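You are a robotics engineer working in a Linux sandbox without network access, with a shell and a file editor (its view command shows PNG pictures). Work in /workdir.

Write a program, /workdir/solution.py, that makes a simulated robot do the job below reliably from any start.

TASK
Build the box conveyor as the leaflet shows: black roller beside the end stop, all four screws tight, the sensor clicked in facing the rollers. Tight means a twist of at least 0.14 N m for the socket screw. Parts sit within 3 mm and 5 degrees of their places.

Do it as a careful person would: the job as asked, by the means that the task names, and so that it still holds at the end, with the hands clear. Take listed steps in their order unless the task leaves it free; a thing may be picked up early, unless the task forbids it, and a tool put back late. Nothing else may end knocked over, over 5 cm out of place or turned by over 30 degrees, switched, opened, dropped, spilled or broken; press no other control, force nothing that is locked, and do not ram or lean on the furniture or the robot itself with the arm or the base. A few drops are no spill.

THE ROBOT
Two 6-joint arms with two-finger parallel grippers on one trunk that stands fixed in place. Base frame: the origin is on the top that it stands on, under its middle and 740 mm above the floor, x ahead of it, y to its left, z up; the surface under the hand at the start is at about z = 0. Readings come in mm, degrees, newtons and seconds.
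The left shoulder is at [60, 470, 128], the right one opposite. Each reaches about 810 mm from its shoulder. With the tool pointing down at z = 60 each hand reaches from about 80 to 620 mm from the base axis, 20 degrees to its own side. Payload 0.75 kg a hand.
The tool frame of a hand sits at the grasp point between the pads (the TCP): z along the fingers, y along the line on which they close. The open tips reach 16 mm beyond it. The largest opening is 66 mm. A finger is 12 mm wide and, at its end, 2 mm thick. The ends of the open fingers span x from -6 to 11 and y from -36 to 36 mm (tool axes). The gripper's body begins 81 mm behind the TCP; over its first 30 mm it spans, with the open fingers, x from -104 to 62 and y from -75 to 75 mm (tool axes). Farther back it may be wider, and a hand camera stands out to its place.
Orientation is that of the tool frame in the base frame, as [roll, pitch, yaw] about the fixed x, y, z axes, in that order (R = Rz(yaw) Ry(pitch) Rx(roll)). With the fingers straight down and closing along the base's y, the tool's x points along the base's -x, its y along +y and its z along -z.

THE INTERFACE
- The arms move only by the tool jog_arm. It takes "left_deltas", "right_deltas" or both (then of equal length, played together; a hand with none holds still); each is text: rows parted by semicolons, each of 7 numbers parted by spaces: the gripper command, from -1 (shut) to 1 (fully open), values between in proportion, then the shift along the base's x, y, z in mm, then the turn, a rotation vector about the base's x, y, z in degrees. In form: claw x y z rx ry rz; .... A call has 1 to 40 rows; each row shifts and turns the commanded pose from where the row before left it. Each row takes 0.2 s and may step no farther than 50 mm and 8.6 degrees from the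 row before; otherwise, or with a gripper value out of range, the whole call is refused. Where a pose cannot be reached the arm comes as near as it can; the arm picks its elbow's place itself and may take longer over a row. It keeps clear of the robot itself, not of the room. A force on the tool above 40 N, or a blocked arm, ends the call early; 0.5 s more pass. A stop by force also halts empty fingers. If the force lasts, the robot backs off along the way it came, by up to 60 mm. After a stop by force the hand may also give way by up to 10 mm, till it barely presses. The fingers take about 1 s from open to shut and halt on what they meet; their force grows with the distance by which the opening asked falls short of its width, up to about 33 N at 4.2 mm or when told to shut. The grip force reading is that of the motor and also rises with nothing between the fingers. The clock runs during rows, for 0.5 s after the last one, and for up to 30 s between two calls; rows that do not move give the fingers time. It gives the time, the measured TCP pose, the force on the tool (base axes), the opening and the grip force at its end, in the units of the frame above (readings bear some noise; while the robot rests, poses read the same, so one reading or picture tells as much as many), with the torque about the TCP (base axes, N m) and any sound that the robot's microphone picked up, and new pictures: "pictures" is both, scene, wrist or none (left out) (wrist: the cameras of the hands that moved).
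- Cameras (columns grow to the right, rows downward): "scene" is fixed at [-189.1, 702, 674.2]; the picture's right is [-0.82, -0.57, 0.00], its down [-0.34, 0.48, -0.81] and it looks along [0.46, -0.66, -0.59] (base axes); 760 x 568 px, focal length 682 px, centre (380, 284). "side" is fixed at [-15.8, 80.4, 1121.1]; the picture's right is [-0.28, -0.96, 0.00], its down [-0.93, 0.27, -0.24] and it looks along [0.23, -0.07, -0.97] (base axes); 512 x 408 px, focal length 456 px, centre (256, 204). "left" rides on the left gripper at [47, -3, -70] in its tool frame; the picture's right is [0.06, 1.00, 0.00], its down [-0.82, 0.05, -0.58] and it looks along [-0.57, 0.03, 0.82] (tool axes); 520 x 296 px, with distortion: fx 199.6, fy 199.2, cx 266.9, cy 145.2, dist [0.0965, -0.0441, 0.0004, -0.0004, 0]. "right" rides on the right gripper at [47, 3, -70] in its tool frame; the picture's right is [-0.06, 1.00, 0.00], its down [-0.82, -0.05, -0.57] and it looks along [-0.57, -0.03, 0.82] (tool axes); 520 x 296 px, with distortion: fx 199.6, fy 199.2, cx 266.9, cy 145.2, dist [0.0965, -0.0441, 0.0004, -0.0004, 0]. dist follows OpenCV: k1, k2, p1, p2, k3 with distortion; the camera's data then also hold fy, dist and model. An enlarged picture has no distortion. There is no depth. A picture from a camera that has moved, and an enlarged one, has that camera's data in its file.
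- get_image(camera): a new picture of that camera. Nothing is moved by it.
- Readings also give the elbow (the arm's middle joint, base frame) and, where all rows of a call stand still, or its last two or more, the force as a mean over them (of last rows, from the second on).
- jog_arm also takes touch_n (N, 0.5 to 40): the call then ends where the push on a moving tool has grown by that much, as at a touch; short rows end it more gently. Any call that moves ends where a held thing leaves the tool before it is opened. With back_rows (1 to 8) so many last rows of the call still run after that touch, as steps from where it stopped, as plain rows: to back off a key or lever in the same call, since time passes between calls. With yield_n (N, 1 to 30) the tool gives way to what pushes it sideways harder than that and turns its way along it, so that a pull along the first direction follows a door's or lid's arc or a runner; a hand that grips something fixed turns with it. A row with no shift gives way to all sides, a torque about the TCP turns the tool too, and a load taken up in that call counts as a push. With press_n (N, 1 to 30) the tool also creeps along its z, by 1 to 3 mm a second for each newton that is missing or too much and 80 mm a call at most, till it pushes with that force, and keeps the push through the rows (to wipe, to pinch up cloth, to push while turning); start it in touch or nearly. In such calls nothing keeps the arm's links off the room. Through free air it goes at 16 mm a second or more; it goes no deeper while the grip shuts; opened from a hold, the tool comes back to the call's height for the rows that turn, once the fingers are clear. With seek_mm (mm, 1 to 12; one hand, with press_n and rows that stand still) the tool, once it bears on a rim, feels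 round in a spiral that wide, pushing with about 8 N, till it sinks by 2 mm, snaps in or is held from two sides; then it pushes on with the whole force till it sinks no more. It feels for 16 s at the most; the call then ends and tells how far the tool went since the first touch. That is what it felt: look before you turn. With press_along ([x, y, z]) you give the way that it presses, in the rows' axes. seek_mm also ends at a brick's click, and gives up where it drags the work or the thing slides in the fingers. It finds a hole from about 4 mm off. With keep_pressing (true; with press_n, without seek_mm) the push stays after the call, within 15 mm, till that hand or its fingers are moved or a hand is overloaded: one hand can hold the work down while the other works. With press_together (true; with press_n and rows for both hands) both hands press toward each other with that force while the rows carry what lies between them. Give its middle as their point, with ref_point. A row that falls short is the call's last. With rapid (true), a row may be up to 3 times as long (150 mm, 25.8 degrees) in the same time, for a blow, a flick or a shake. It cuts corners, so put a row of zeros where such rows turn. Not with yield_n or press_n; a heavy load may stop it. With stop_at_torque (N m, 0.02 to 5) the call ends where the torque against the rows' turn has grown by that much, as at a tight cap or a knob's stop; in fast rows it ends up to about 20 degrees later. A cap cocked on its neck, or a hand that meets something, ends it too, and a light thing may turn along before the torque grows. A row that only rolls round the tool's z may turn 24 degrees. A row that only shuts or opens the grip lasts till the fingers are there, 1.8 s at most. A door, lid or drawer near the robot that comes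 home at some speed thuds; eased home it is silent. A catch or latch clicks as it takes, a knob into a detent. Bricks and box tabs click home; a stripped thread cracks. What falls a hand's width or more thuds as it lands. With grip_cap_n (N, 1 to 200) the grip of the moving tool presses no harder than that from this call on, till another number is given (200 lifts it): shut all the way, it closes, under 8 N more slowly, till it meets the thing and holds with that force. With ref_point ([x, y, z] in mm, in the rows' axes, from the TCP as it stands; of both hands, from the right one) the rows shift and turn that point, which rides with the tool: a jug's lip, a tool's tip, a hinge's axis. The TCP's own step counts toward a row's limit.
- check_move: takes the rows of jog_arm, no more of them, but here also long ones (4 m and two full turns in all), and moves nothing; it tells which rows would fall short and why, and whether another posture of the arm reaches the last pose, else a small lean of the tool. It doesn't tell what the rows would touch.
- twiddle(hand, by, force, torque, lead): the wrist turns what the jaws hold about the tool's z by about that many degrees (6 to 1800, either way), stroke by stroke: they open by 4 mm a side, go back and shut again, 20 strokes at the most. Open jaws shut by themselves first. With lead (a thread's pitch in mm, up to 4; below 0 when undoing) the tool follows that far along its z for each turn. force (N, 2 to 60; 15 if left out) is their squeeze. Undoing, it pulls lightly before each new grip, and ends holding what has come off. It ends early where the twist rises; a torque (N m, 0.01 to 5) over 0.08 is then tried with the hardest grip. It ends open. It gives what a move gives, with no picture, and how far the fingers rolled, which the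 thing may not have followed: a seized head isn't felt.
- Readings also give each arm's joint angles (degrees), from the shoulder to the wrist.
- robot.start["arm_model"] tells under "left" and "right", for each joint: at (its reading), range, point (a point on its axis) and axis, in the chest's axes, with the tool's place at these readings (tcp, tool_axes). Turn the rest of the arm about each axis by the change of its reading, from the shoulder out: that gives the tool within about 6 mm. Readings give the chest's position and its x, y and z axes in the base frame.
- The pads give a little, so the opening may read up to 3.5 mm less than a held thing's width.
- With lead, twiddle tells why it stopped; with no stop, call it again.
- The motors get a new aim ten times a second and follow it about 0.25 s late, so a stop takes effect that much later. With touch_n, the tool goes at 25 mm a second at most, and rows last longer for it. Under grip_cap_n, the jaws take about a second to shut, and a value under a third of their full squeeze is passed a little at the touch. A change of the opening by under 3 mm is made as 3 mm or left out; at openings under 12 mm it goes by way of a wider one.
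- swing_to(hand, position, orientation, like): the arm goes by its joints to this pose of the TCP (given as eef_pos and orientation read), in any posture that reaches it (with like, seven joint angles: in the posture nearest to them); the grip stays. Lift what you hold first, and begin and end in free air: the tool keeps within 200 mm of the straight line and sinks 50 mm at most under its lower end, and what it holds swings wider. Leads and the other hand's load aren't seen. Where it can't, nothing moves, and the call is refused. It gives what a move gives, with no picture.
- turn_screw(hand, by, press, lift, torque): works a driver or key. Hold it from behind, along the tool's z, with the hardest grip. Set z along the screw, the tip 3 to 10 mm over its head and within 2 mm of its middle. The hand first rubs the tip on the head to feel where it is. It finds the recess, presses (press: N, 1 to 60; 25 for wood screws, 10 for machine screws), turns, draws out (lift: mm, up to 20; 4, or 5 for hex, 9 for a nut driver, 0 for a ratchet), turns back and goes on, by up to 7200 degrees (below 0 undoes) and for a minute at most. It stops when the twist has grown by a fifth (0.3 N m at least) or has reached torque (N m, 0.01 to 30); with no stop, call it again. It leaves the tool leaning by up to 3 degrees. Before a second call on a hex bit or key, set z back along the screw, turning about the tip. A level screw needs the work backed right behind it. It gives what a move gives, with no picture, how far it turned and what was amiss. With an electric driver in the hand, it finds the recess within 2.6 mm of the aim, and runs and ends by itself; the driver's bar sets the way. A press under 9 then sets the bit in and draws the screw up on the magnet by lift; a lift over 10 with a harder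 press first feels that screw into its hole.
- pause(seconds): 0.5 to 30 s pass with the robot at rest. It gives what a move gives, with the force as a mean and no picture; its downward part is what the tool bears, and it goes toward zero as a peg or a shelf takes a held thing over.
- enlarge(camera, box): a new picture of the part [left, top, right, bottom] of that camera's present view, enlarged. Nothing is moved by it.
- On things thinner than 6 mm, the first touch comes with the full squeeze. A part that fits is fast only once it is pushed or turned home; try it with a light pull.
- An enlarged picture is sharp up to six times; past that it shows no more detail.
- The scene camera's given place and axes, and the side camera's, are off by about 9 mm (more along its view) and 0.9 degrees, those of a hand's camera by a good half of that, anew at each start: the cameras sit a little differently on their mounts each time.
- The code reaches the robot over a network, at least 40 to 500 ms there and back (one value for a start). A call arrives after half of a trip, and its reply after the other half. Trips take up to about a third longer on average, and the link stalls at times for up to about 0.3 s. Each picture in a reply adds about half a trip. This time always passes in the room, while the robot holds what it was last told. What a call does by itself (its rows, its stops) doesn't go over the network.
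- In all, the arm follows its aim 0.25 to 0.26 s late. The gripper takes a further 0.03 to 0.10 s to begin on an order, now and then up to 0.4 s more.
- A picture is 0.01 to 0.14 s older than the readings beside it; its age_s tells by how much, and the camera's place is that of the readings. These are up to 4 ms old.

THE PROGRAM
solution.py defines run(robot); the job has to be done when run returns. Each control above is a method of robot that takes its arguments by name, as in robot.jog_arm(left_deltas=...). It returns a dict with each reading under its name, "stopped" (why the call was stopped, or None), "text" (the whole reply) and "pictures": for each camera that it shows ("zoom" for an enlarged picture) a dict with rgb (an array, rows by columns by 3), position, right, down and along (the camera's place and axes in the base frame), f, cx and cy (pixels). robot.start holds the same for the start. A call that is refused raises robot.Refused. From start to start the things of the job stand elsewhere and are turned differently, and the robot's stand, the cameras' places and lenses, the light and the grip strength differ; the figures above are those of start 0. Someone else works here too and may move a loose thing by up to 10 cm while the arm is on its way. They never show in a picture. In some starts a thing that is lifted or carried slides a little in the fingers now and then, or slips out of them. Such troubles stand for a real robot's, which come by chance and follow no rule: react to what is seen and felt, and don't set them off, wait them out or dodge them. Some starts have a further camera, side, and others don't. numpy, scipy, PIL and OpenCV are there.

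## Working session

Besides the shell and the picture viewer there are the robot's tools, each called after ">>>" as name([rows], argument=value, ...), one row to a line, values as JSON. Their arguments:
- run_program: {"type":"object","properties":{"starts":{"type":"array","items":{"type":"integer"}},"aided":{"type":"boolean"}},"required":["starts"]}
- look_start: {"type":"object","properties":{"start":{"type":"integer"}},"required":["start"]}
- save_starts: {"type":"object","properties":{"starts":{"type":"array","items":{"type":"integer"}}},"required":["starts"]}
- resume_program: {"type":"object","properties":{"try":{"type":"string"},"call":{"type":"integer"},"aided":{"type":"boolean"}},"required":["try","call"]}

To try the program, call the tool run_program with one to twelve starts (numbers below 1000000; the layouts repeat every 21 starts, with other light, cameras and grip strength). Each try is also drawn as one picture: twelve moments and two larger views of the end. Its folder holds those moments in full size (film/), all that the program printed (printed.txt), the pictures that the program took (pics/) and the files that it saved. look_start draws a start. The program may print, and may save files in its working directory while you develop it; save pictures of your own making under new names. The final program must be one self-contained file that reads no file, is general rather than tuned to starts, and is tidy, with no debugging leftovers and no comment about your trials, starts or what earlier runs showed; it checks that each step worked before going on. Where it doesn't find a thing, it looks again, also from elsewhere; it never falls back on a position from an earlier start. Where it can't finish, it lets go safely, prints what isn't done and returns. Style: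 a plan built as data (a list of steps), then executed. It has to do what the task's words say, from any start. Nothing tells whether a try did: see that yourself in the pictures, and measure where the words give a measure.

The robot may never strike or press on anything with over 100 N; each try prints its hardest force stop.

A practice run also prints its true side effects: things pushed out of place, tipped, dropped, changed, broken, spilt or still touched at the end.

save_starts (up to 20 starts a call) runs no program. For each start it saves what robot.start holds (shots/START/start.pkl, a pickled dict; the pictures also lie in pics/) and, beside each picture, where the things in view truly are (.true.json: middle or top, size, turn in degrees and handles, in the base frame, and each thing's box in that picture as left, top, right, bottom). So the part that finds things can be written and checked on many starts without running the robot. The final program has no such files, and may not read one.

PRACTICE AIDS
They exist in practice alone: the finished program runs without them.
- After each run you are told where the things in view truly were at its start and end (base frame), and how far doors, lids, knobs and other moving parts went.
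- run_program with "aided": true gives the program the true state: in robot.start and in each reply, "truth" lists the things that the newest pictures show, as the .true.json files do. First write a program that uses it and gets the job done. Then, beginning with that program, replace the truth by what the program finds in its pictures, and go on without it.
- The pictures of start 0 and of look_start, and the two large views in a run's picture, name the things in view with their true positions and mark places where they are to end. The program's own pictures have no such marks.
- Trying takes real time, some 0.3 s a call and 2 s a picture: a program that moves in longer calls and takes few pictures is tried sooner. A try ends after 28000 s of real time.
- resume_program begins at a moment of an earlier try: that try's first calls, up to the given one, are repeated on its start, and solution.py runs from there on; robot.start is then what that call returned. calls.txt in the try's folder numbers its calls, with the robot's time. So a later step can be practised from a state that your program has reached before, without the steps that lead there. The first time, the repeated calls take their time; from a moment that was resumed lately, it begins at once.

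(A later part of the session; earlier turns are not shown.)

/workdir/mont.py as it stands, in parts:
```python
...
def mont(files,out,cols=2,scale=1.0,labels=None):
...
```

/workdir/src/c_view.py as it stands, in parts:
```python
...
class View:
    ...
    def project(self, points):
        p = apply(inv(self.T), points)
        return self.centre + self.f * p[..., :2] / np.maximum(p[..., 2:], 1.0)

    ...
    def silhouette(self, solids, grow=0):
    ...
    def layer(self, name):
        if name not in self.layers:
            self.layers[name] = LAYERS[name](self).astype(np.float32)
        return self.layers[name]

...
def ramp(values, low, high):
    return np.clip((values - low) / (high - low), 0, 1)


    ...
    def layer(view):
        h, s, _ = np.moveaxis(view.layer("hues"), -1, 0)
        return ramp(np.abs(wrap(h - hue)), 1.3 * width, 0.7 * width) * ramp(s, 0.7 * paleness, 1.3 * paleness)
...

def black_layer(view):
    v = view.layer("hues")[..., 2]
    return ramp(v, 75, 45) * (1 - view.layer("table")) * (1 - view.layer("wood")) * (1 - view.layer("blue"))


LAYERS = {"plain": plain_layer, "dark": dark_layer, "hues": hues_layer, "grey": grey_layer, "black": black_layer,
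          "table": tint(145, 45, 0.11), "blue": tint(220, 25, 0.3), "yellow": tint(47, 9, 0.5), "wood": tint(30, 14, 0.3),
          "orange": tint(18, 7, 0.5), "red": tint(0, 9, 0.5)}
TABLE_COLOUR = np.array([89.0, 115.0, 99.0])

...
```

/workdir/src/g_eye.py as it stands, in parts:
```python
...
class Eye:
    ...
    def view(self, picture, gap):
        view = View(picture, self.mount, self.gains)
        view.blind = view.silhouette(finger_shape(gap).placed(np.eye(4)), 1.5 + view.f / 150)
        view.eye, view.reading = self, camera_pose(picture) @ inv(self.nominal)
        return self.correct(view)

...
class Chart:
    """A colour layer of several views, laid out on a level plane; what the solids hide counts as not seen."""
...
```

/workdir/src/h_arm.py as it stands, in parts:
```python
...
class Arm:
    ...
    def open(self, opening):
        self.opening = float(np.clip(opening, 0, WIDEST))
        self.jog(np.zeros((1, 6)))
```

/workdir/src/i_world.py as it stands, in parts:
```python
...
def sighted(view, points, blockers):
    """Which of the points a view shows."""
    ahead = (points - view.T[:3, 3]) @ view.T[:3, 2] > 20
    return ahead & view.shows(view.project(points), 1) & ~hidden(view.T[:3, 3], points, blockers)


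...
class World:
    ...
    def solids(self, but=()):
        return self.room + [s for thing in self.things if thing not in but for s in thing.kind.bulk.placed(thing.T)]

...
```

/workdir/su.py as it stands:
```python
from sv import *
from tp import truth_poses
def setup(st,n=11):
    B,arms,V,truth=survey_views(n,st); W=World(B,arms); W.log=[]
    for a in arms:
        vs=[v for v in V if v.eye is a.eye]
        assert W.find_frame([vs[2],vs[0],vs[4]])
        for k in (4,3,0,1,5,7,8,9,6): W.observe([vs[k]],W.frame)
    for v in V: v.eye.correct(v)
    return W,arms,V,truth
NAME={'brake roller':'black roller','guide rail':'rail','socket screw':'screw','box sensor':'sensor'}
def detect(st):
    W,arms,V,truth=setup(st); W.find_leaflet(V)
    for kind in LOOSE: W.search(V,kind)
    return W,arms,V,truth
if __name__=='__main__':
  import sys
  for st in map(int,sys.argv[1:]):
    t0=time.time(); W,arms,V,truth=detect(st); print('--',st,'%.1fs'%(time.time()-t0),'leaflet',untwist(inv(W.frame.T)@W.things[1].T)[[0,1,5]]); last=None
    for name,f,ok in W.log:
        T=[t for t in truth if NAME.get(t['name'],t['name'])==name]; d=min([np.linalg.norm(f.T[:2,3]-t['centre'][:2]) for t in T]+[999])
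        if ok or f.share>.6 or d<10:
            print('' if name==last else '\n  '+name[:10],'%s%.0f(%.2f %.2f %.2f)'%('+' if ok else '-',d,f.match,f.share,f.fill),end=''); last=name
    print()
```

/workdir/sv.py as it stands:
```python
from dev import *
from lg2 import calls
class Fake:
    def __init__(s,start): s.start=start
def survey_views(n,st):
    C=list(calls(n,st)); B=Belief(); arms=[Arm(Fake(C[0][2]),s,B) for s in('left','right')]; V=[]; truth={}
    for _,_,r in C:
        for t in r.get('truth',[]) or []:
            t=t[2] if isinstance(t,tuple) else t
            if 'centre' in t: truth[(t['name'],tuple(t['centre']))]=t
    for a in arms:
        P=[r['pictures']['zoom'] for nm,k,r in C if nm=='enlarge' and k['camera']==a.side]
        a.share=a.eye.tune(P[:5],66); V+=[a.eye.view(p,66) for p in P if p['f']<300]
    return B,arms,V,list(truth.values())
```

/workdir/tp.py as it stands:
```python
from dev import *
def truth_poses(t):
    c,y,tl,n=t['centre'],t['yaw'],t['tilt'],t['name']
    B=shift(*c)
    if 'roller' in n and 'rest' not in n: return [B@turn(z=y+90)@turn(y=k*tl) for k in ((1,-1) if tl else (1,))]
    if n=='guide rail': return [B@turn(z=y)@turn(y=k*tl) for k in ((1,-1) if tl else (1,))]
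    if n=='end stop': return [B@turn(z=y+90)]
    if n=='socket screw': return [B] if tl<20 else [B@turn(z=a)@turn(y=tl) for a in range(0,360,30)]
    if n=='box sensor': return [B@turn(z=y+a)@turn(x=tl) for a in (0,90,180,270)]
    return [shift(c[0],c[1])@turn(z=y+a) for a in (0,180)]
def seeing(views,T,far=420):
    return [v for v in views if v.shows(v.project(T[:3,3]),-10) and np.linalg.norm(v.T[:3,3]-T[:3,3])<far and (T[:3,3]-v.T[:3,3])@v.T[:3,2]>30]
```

View /workdir/start0/pics/000_scene.png

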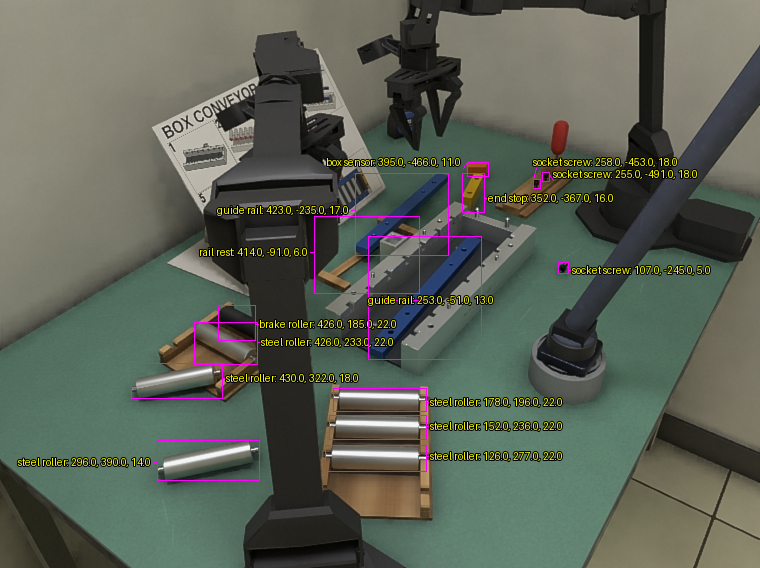

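View /workdir/start0/pics/000_side.png

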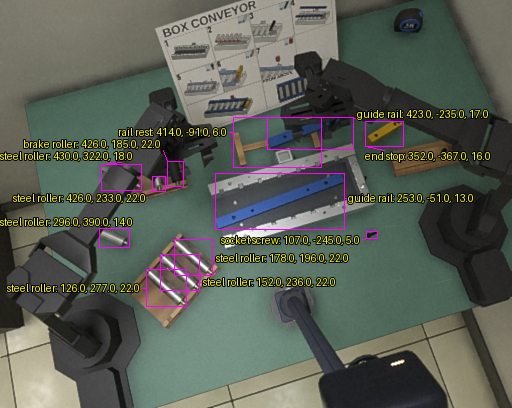

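```bash
cd /workdir && cat > ch.py <<'E'
from su import *
import sys
out=[]
for st in map(int,sys.argv[1:]):
    W,arms,V,truth=setup(st)
    for v in V:
        for k in range(3): v.layers['c%d'%k]=v.rgb[...,k].copy()
    im=np.dstack([Chart(V,'c%d'%k,10,2,W.solids()).values for k in (2,1,0)])
    bl=Chart(V,'black',10,2,W.solids()).values
    for img in (im,np.dstack([bl*255]*3)):
        img=np.ascontiguousarray(np.clip(img,0,255).astype(np.uint8)[::-1,::-1])
        for t in truth:
            if t['name'] in('socket screw','brake roller'):
                cv2.circle(img,(int(719-(t['centre'][1]+720)/2),int(329-(t['centre'][0]-20)/2)),14,(0,0,255),1)
        out.append(img)
mont(out,'v/a.png',2)
E
python3 ch.py 0 3 13
```

```text
(no output)
```

View /workdir/v/a.png

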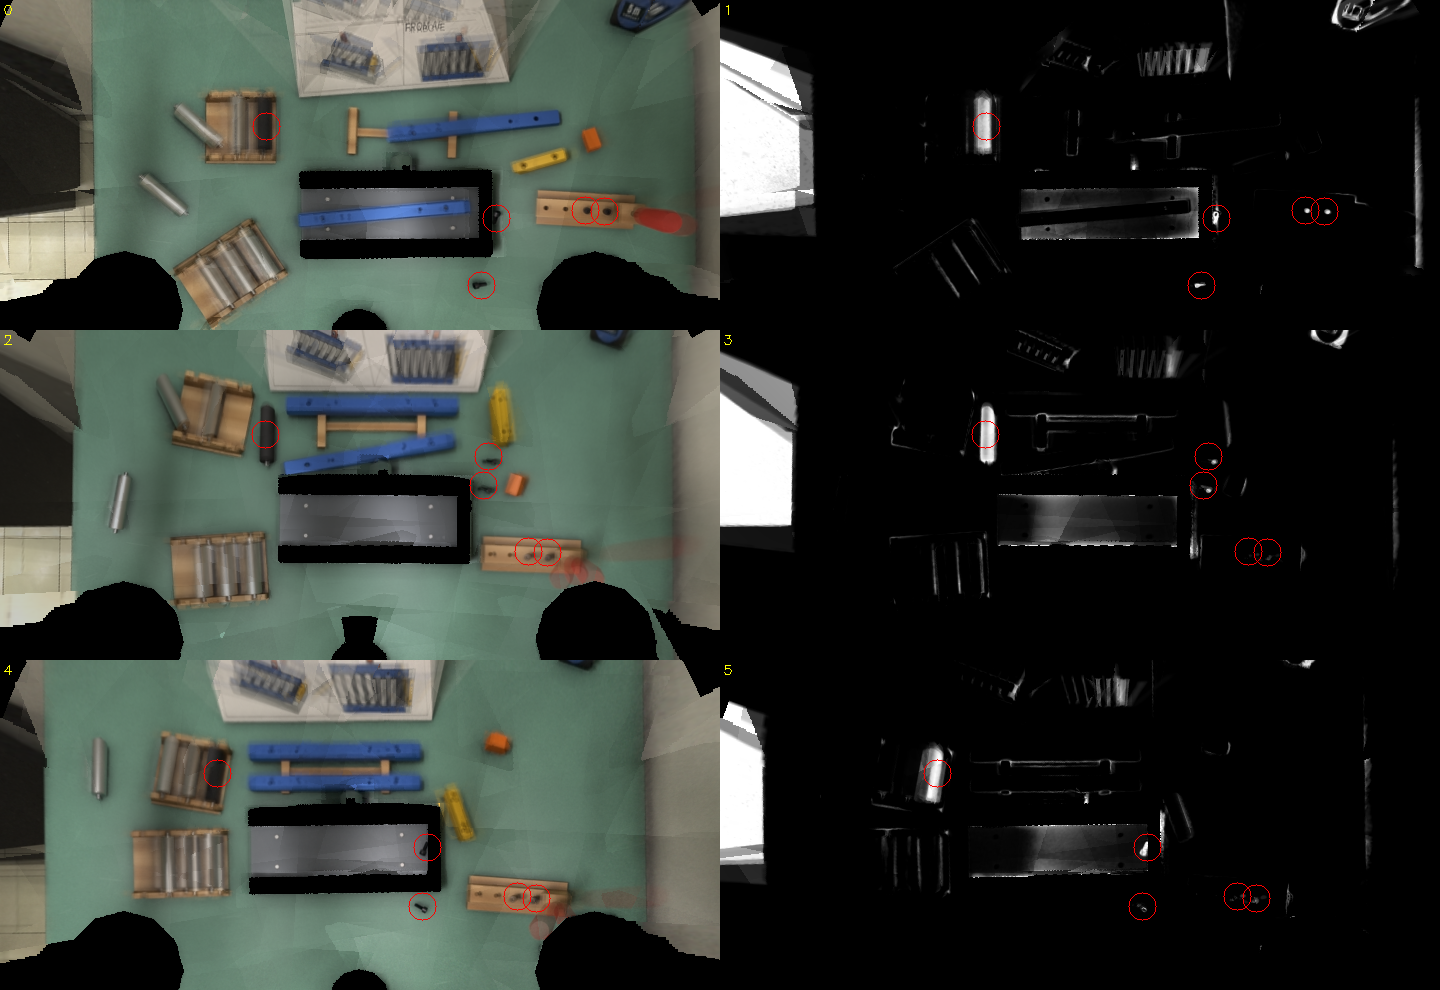

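```bash
cd /workdir && cat > ch2.py <<'E'
from su import *
import sys
out=[]
for st in map(int,sys.argv[1:]):
    W,arms,V,truth=setup(st)
    print(V[0].size,V[0].f)
    for t in truth:
        if t['name'] in('socket screw','brake roller'):
            c=np.array(t['centre'],float)
            vs=[v for v in sorted(V,key=lambda v:np.linalg.norm(v.T[:3,3]-c)) if sighted(v,c[None],W.solids())[0]][:3]
            row=[]
            for v in vs:
                p=v.project(c); im=cv2.getRectSubPix(v.rgb,(40,40),tuple(map(float,p)))
                k=np.sort(im.reshape(-1,3).mean(1)).argsort(); d=im.reshape(-1,3)[im.reshape(-1,3).mean(1).argsort()[:40]].mean(0)
                row.append('%d:%s'%(np.linalg.norm(v.T[:3,3]-c),d.round().astype(int)))
                out.append(np.clip(im[...,::-1],0,255).astype(np.uint8))
            out+= [np.zeros((40,40,3),np.uint8)]*(3-len(vs))
            print(st,t['name'],t['centre'],*row)
mont(out,'v/a.png',15,2.5,['']*len(out))
E
python3 ch2.py 0 3 13 4 10
```

```text
[520 295] 192.0
0 brake roller [426.0, 185.0, 22.0] 286:[17 15 11] 300:[25 20 14] 327:[23 20 17]
0 socket screw [107.0, -245.0, 5.0] 322:[16 21 19] 325:[14 18 16] 384:[10 14 12]
0 socket screw [242.0, -274.0, 5.0] 312:[10 11 10] 324:[10 12 10]
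0 socket screw [258.0, -453.0, 18.0] 277:[31 27 26] 289:[27 22 18] 443:[32 22 13]
0 socket screw [255.0, -491.0, 18.0] 288:[21 17 16] 304:[24 18 14] 473:[31 21 13]
[520 295] 192.0
3 brake roller [470.0, 188.0, 14.0] 316:[14 15 12] 325:[28 28 25] 353:[22 23 20]
3 socket screw [425.0, -259.0, 5.0] 320:[10 14 10] 326:[5 9 6] 333:[11 17 12]
3 socket screw [368.0, -248.0, 5.0] 313:[ 7 10  7] 315:[ 8 11  8] 324:[ 8 11  8]
3 socket screw [235.0, -339.0, 18.0] 289:[68 58 51] 303:[29 27 21] 345:[31 23 15]
3 socket screw [234.0, -377.0, 18.0] 284:[57 50 46] 291:[55 46 38] 370:[24 17 12]
[520 295] 192.0
13 brake roller [451.0, 283.0, 22.0] 306:[20 18 15] 333:[20 18 14] 339:[13  7  2]
13 socket screw [304.0, -136.0, 11.0] 279:[4 5 6] 291:[ 8 10 11] 299:[ 9 10 11]
13 socket screw [186.0, -126.0, 5.0] 282:[ 9 13 13] 290:[5 9 8] 293:[ 8 14 13]
13 socket screw [206.0, -317.0, 18.0] 299:[47 40 33] 313:[27 27 22] 342:[20 16 11]
13 socket screw [202.0, -355.0, 18.0] 291:[19 18 20] 293:[45 37 32] 301:[44 35 26]
[520 295] 192.0
4 brake roller [507.0, 257.0, 22.0] 333:[29 26 23] 346:[20 18 15] 376:[12 10  7]
4 socket screw [303.0, -247.0, 5.0] 320:[3 5 5] 324:[ 6 10  8] 339:[10 13 11]
4 socket screw [365.0, -303.0, 10.0] 288:[9 9 8] 309:[13 11  9] 318:[16 14 11]
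4 socket screw [316.0, -378.0, 18.0] 276:[33 29 30] 276:[61 51 48] 278:[49 43 42]
4 socket screw [310.0, -416.0, 18.0] 269:[52 45 41] 277:[35 31 30] 281:[26 22 21]
[520 295] 192.0
10 brake roller [462.0, 240.0, 14.0] 330:[19 21 18] 339:[12 14 12] 341:[19 21 18]
10 socket screw [136.0, -238.0, 18.0] 312:[30 22 15] 315:[25 22 18] 375:[22 19 14]
10 socket screw [284.0, -177.0, 5.0] 296:[3 4 3] 312:[3 4 3] 312:[12 16 14]
10 socket screw [169.0, -306.0, 18.0] 320:[37 30 23] 328:[32 24 16] 339:[22 18 14]
10 socket screw [186.0, -340.0, 18.0] 300:[13 14 14] 306:[43 35 27] 309:[55 25 17]
```

View /workdir/v/a.png

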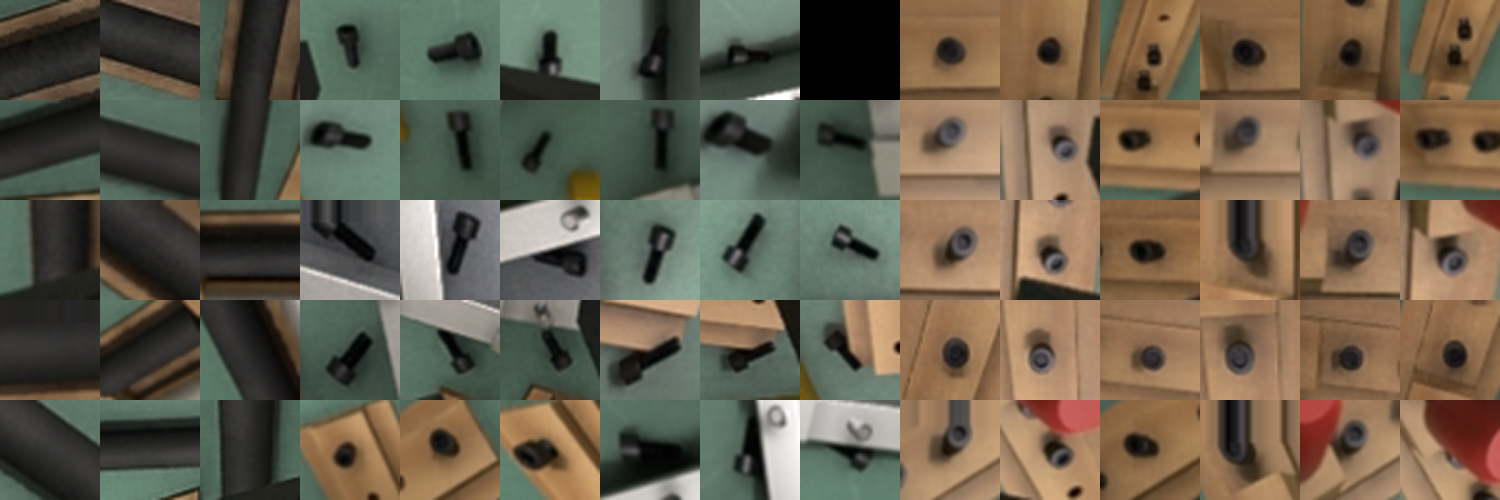

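```bash
cd /workdir && python3 - <<'E'
import re
p='src/c_view.py'; s=open(p).read()
a=s.index('def black_layer'); b=s.index('LAYERS = {')
s=s[:a]+'''def black_layer(view):
    """What is much darker and duller than its surroundings."""
    _, s, v = np.moveaxis(view.layer("hues"), -1, 0)
    vivid = v * (1 + 2 * s)
    around = cv2.morphologyEx(vivid, cv2.MORPH_CLOSE, np.ones((2 * int(view.f / 8) + 1,) * 2, np.uint8))
    return ramp(vivid / np.maximum(around, 110), 0.6, 0.38)


'''+s[b:]
open(p,'w').write(s)
E
python3 ch.py 0 3 13
```

```text
(no output)
```

View /workdir/v/a.png

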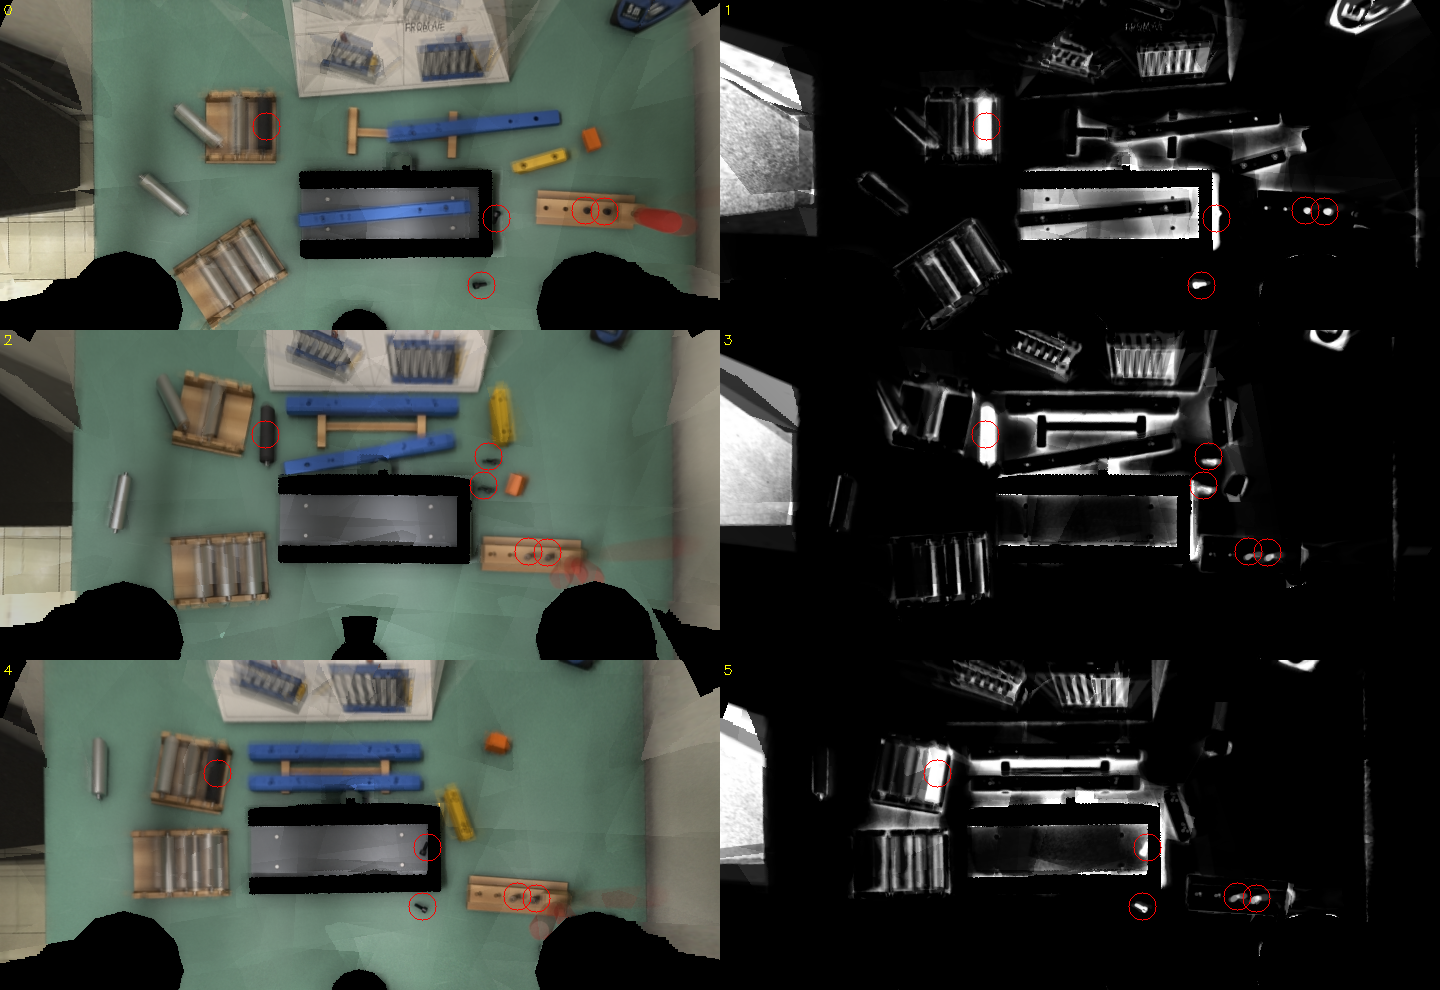

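```bash
cd /workdir && python3 - <<'E'
import re
p='src/c_view.py'; s=open(p).read()
a=s.index('def black_layer'); b=s.index('LAYERS = {')
s=s[:a]+'''def black_layer(view):
    v = view.layer("hues")[..., 2]
    return np.maximum(ramp(v, 45, 30), ramp(v, 100, 75) * (1 - view.layer("table")) * (1 - view.layer("wood")) * (1 - view.layer("blue")))


def speck_layer(view):
    """What is nearly black, or a small gap in wood."""
    wood = view.layer("wood") * ramp(view.layer("hues")[..., 2], 60, 90)
    gaps = cv2.morphologyEx(wood, cv2.MORPH_CLOSE, np.ones((2 * int(view.f / 20) + 1,) * 2, np.uint8)) - wood
    return np.maximum(ramp(view.layer("hues")[..., 2], 68, 34), gaps * (1 - view.layer("table")) * ramp(view.layer("hues")[..., 2], 170, 130))


'''+s[b:]
s=s.replace('"black": black_layer,','"black": black_layer, "speck": speck_layer,')
open(p,'w').write(s)
E
sed -i "s/bl=Chart(V,'black',10,2,W.solids()).values/bl=np.dstack([Chart(V,l,z,2,W.solids()).values for l,z in (('black',25),('speck',8),('speck',28))])/; s/np.dstack(\[bl\*255\]\*3)/bl*255/" ch.py; python3 ch.py 0 3 13
```

```text
(no output)
```

View /workdir/v/a.png

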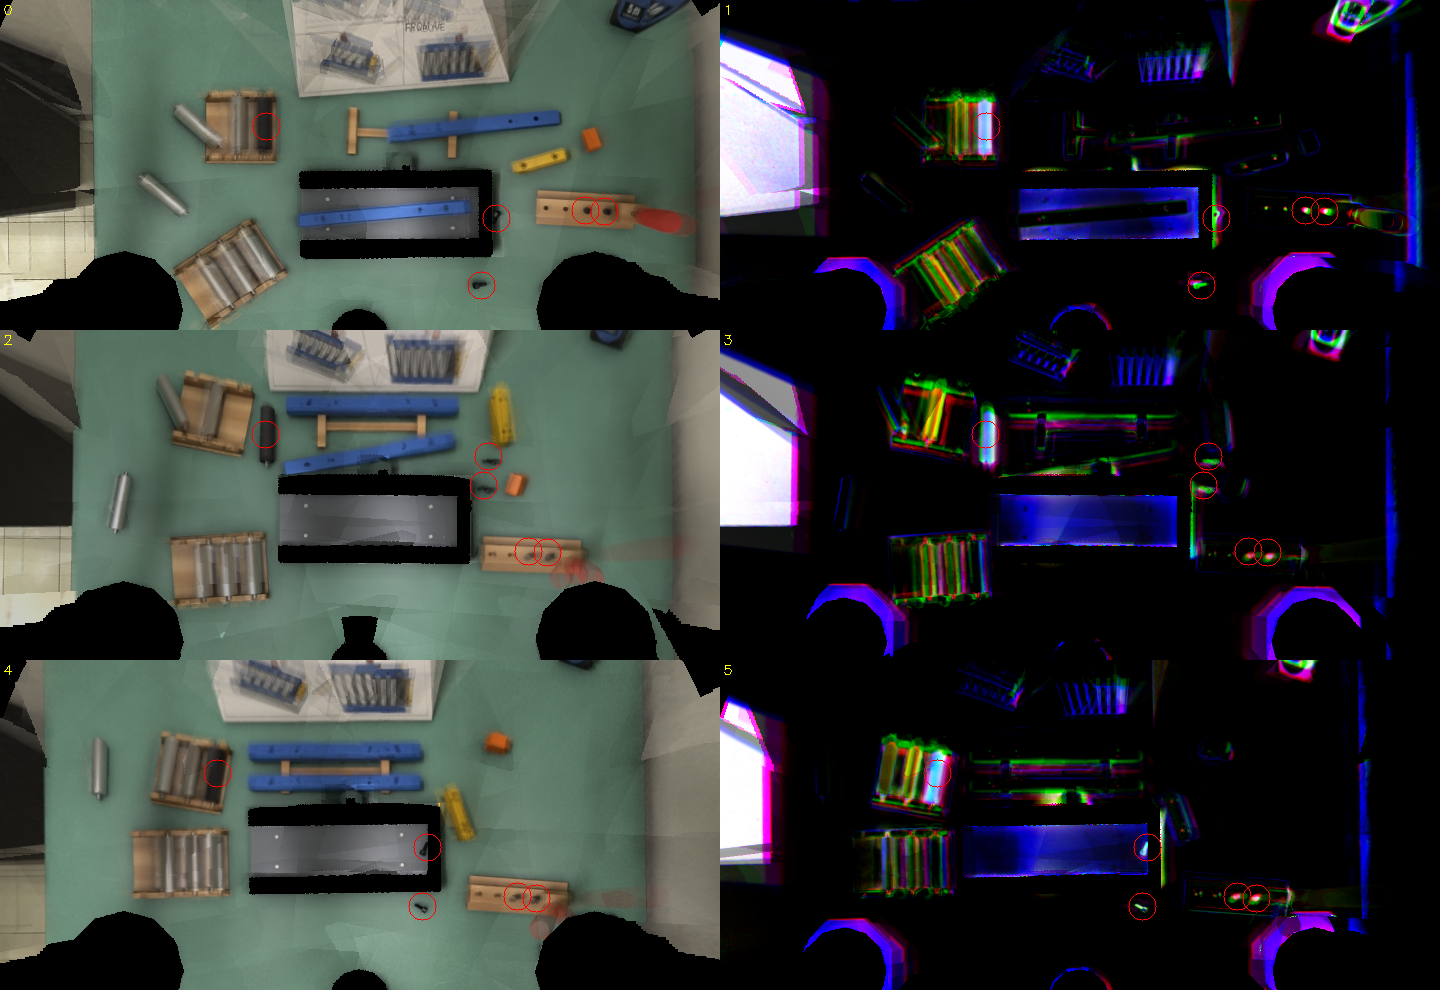

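```bash
cd /workdir && cat > t.py <<'E'
from su import *
W,arms,V,truth=setup(3)
out=[]
for k in (2,3,5,7,13,15,17,18,16):
    v=V[k]; im=np.clip(v.rgb[...,::-1]*1.5,0,255).astype(np.uint8).copy()
    for s in W.room:
        m=v.silhouette([s]).astype(np.uint8); c,_=cv2.findContours(m,cv2.RETR_LIST,cv2.CHAIN_APPROX_NONE); cv2.drawContours(im,c,-1,(0,0,255),1)
    out.append(im)
mont(out,'v/a.png',3,1.0)
E
python3 t.py
```

```text
(no output)
```

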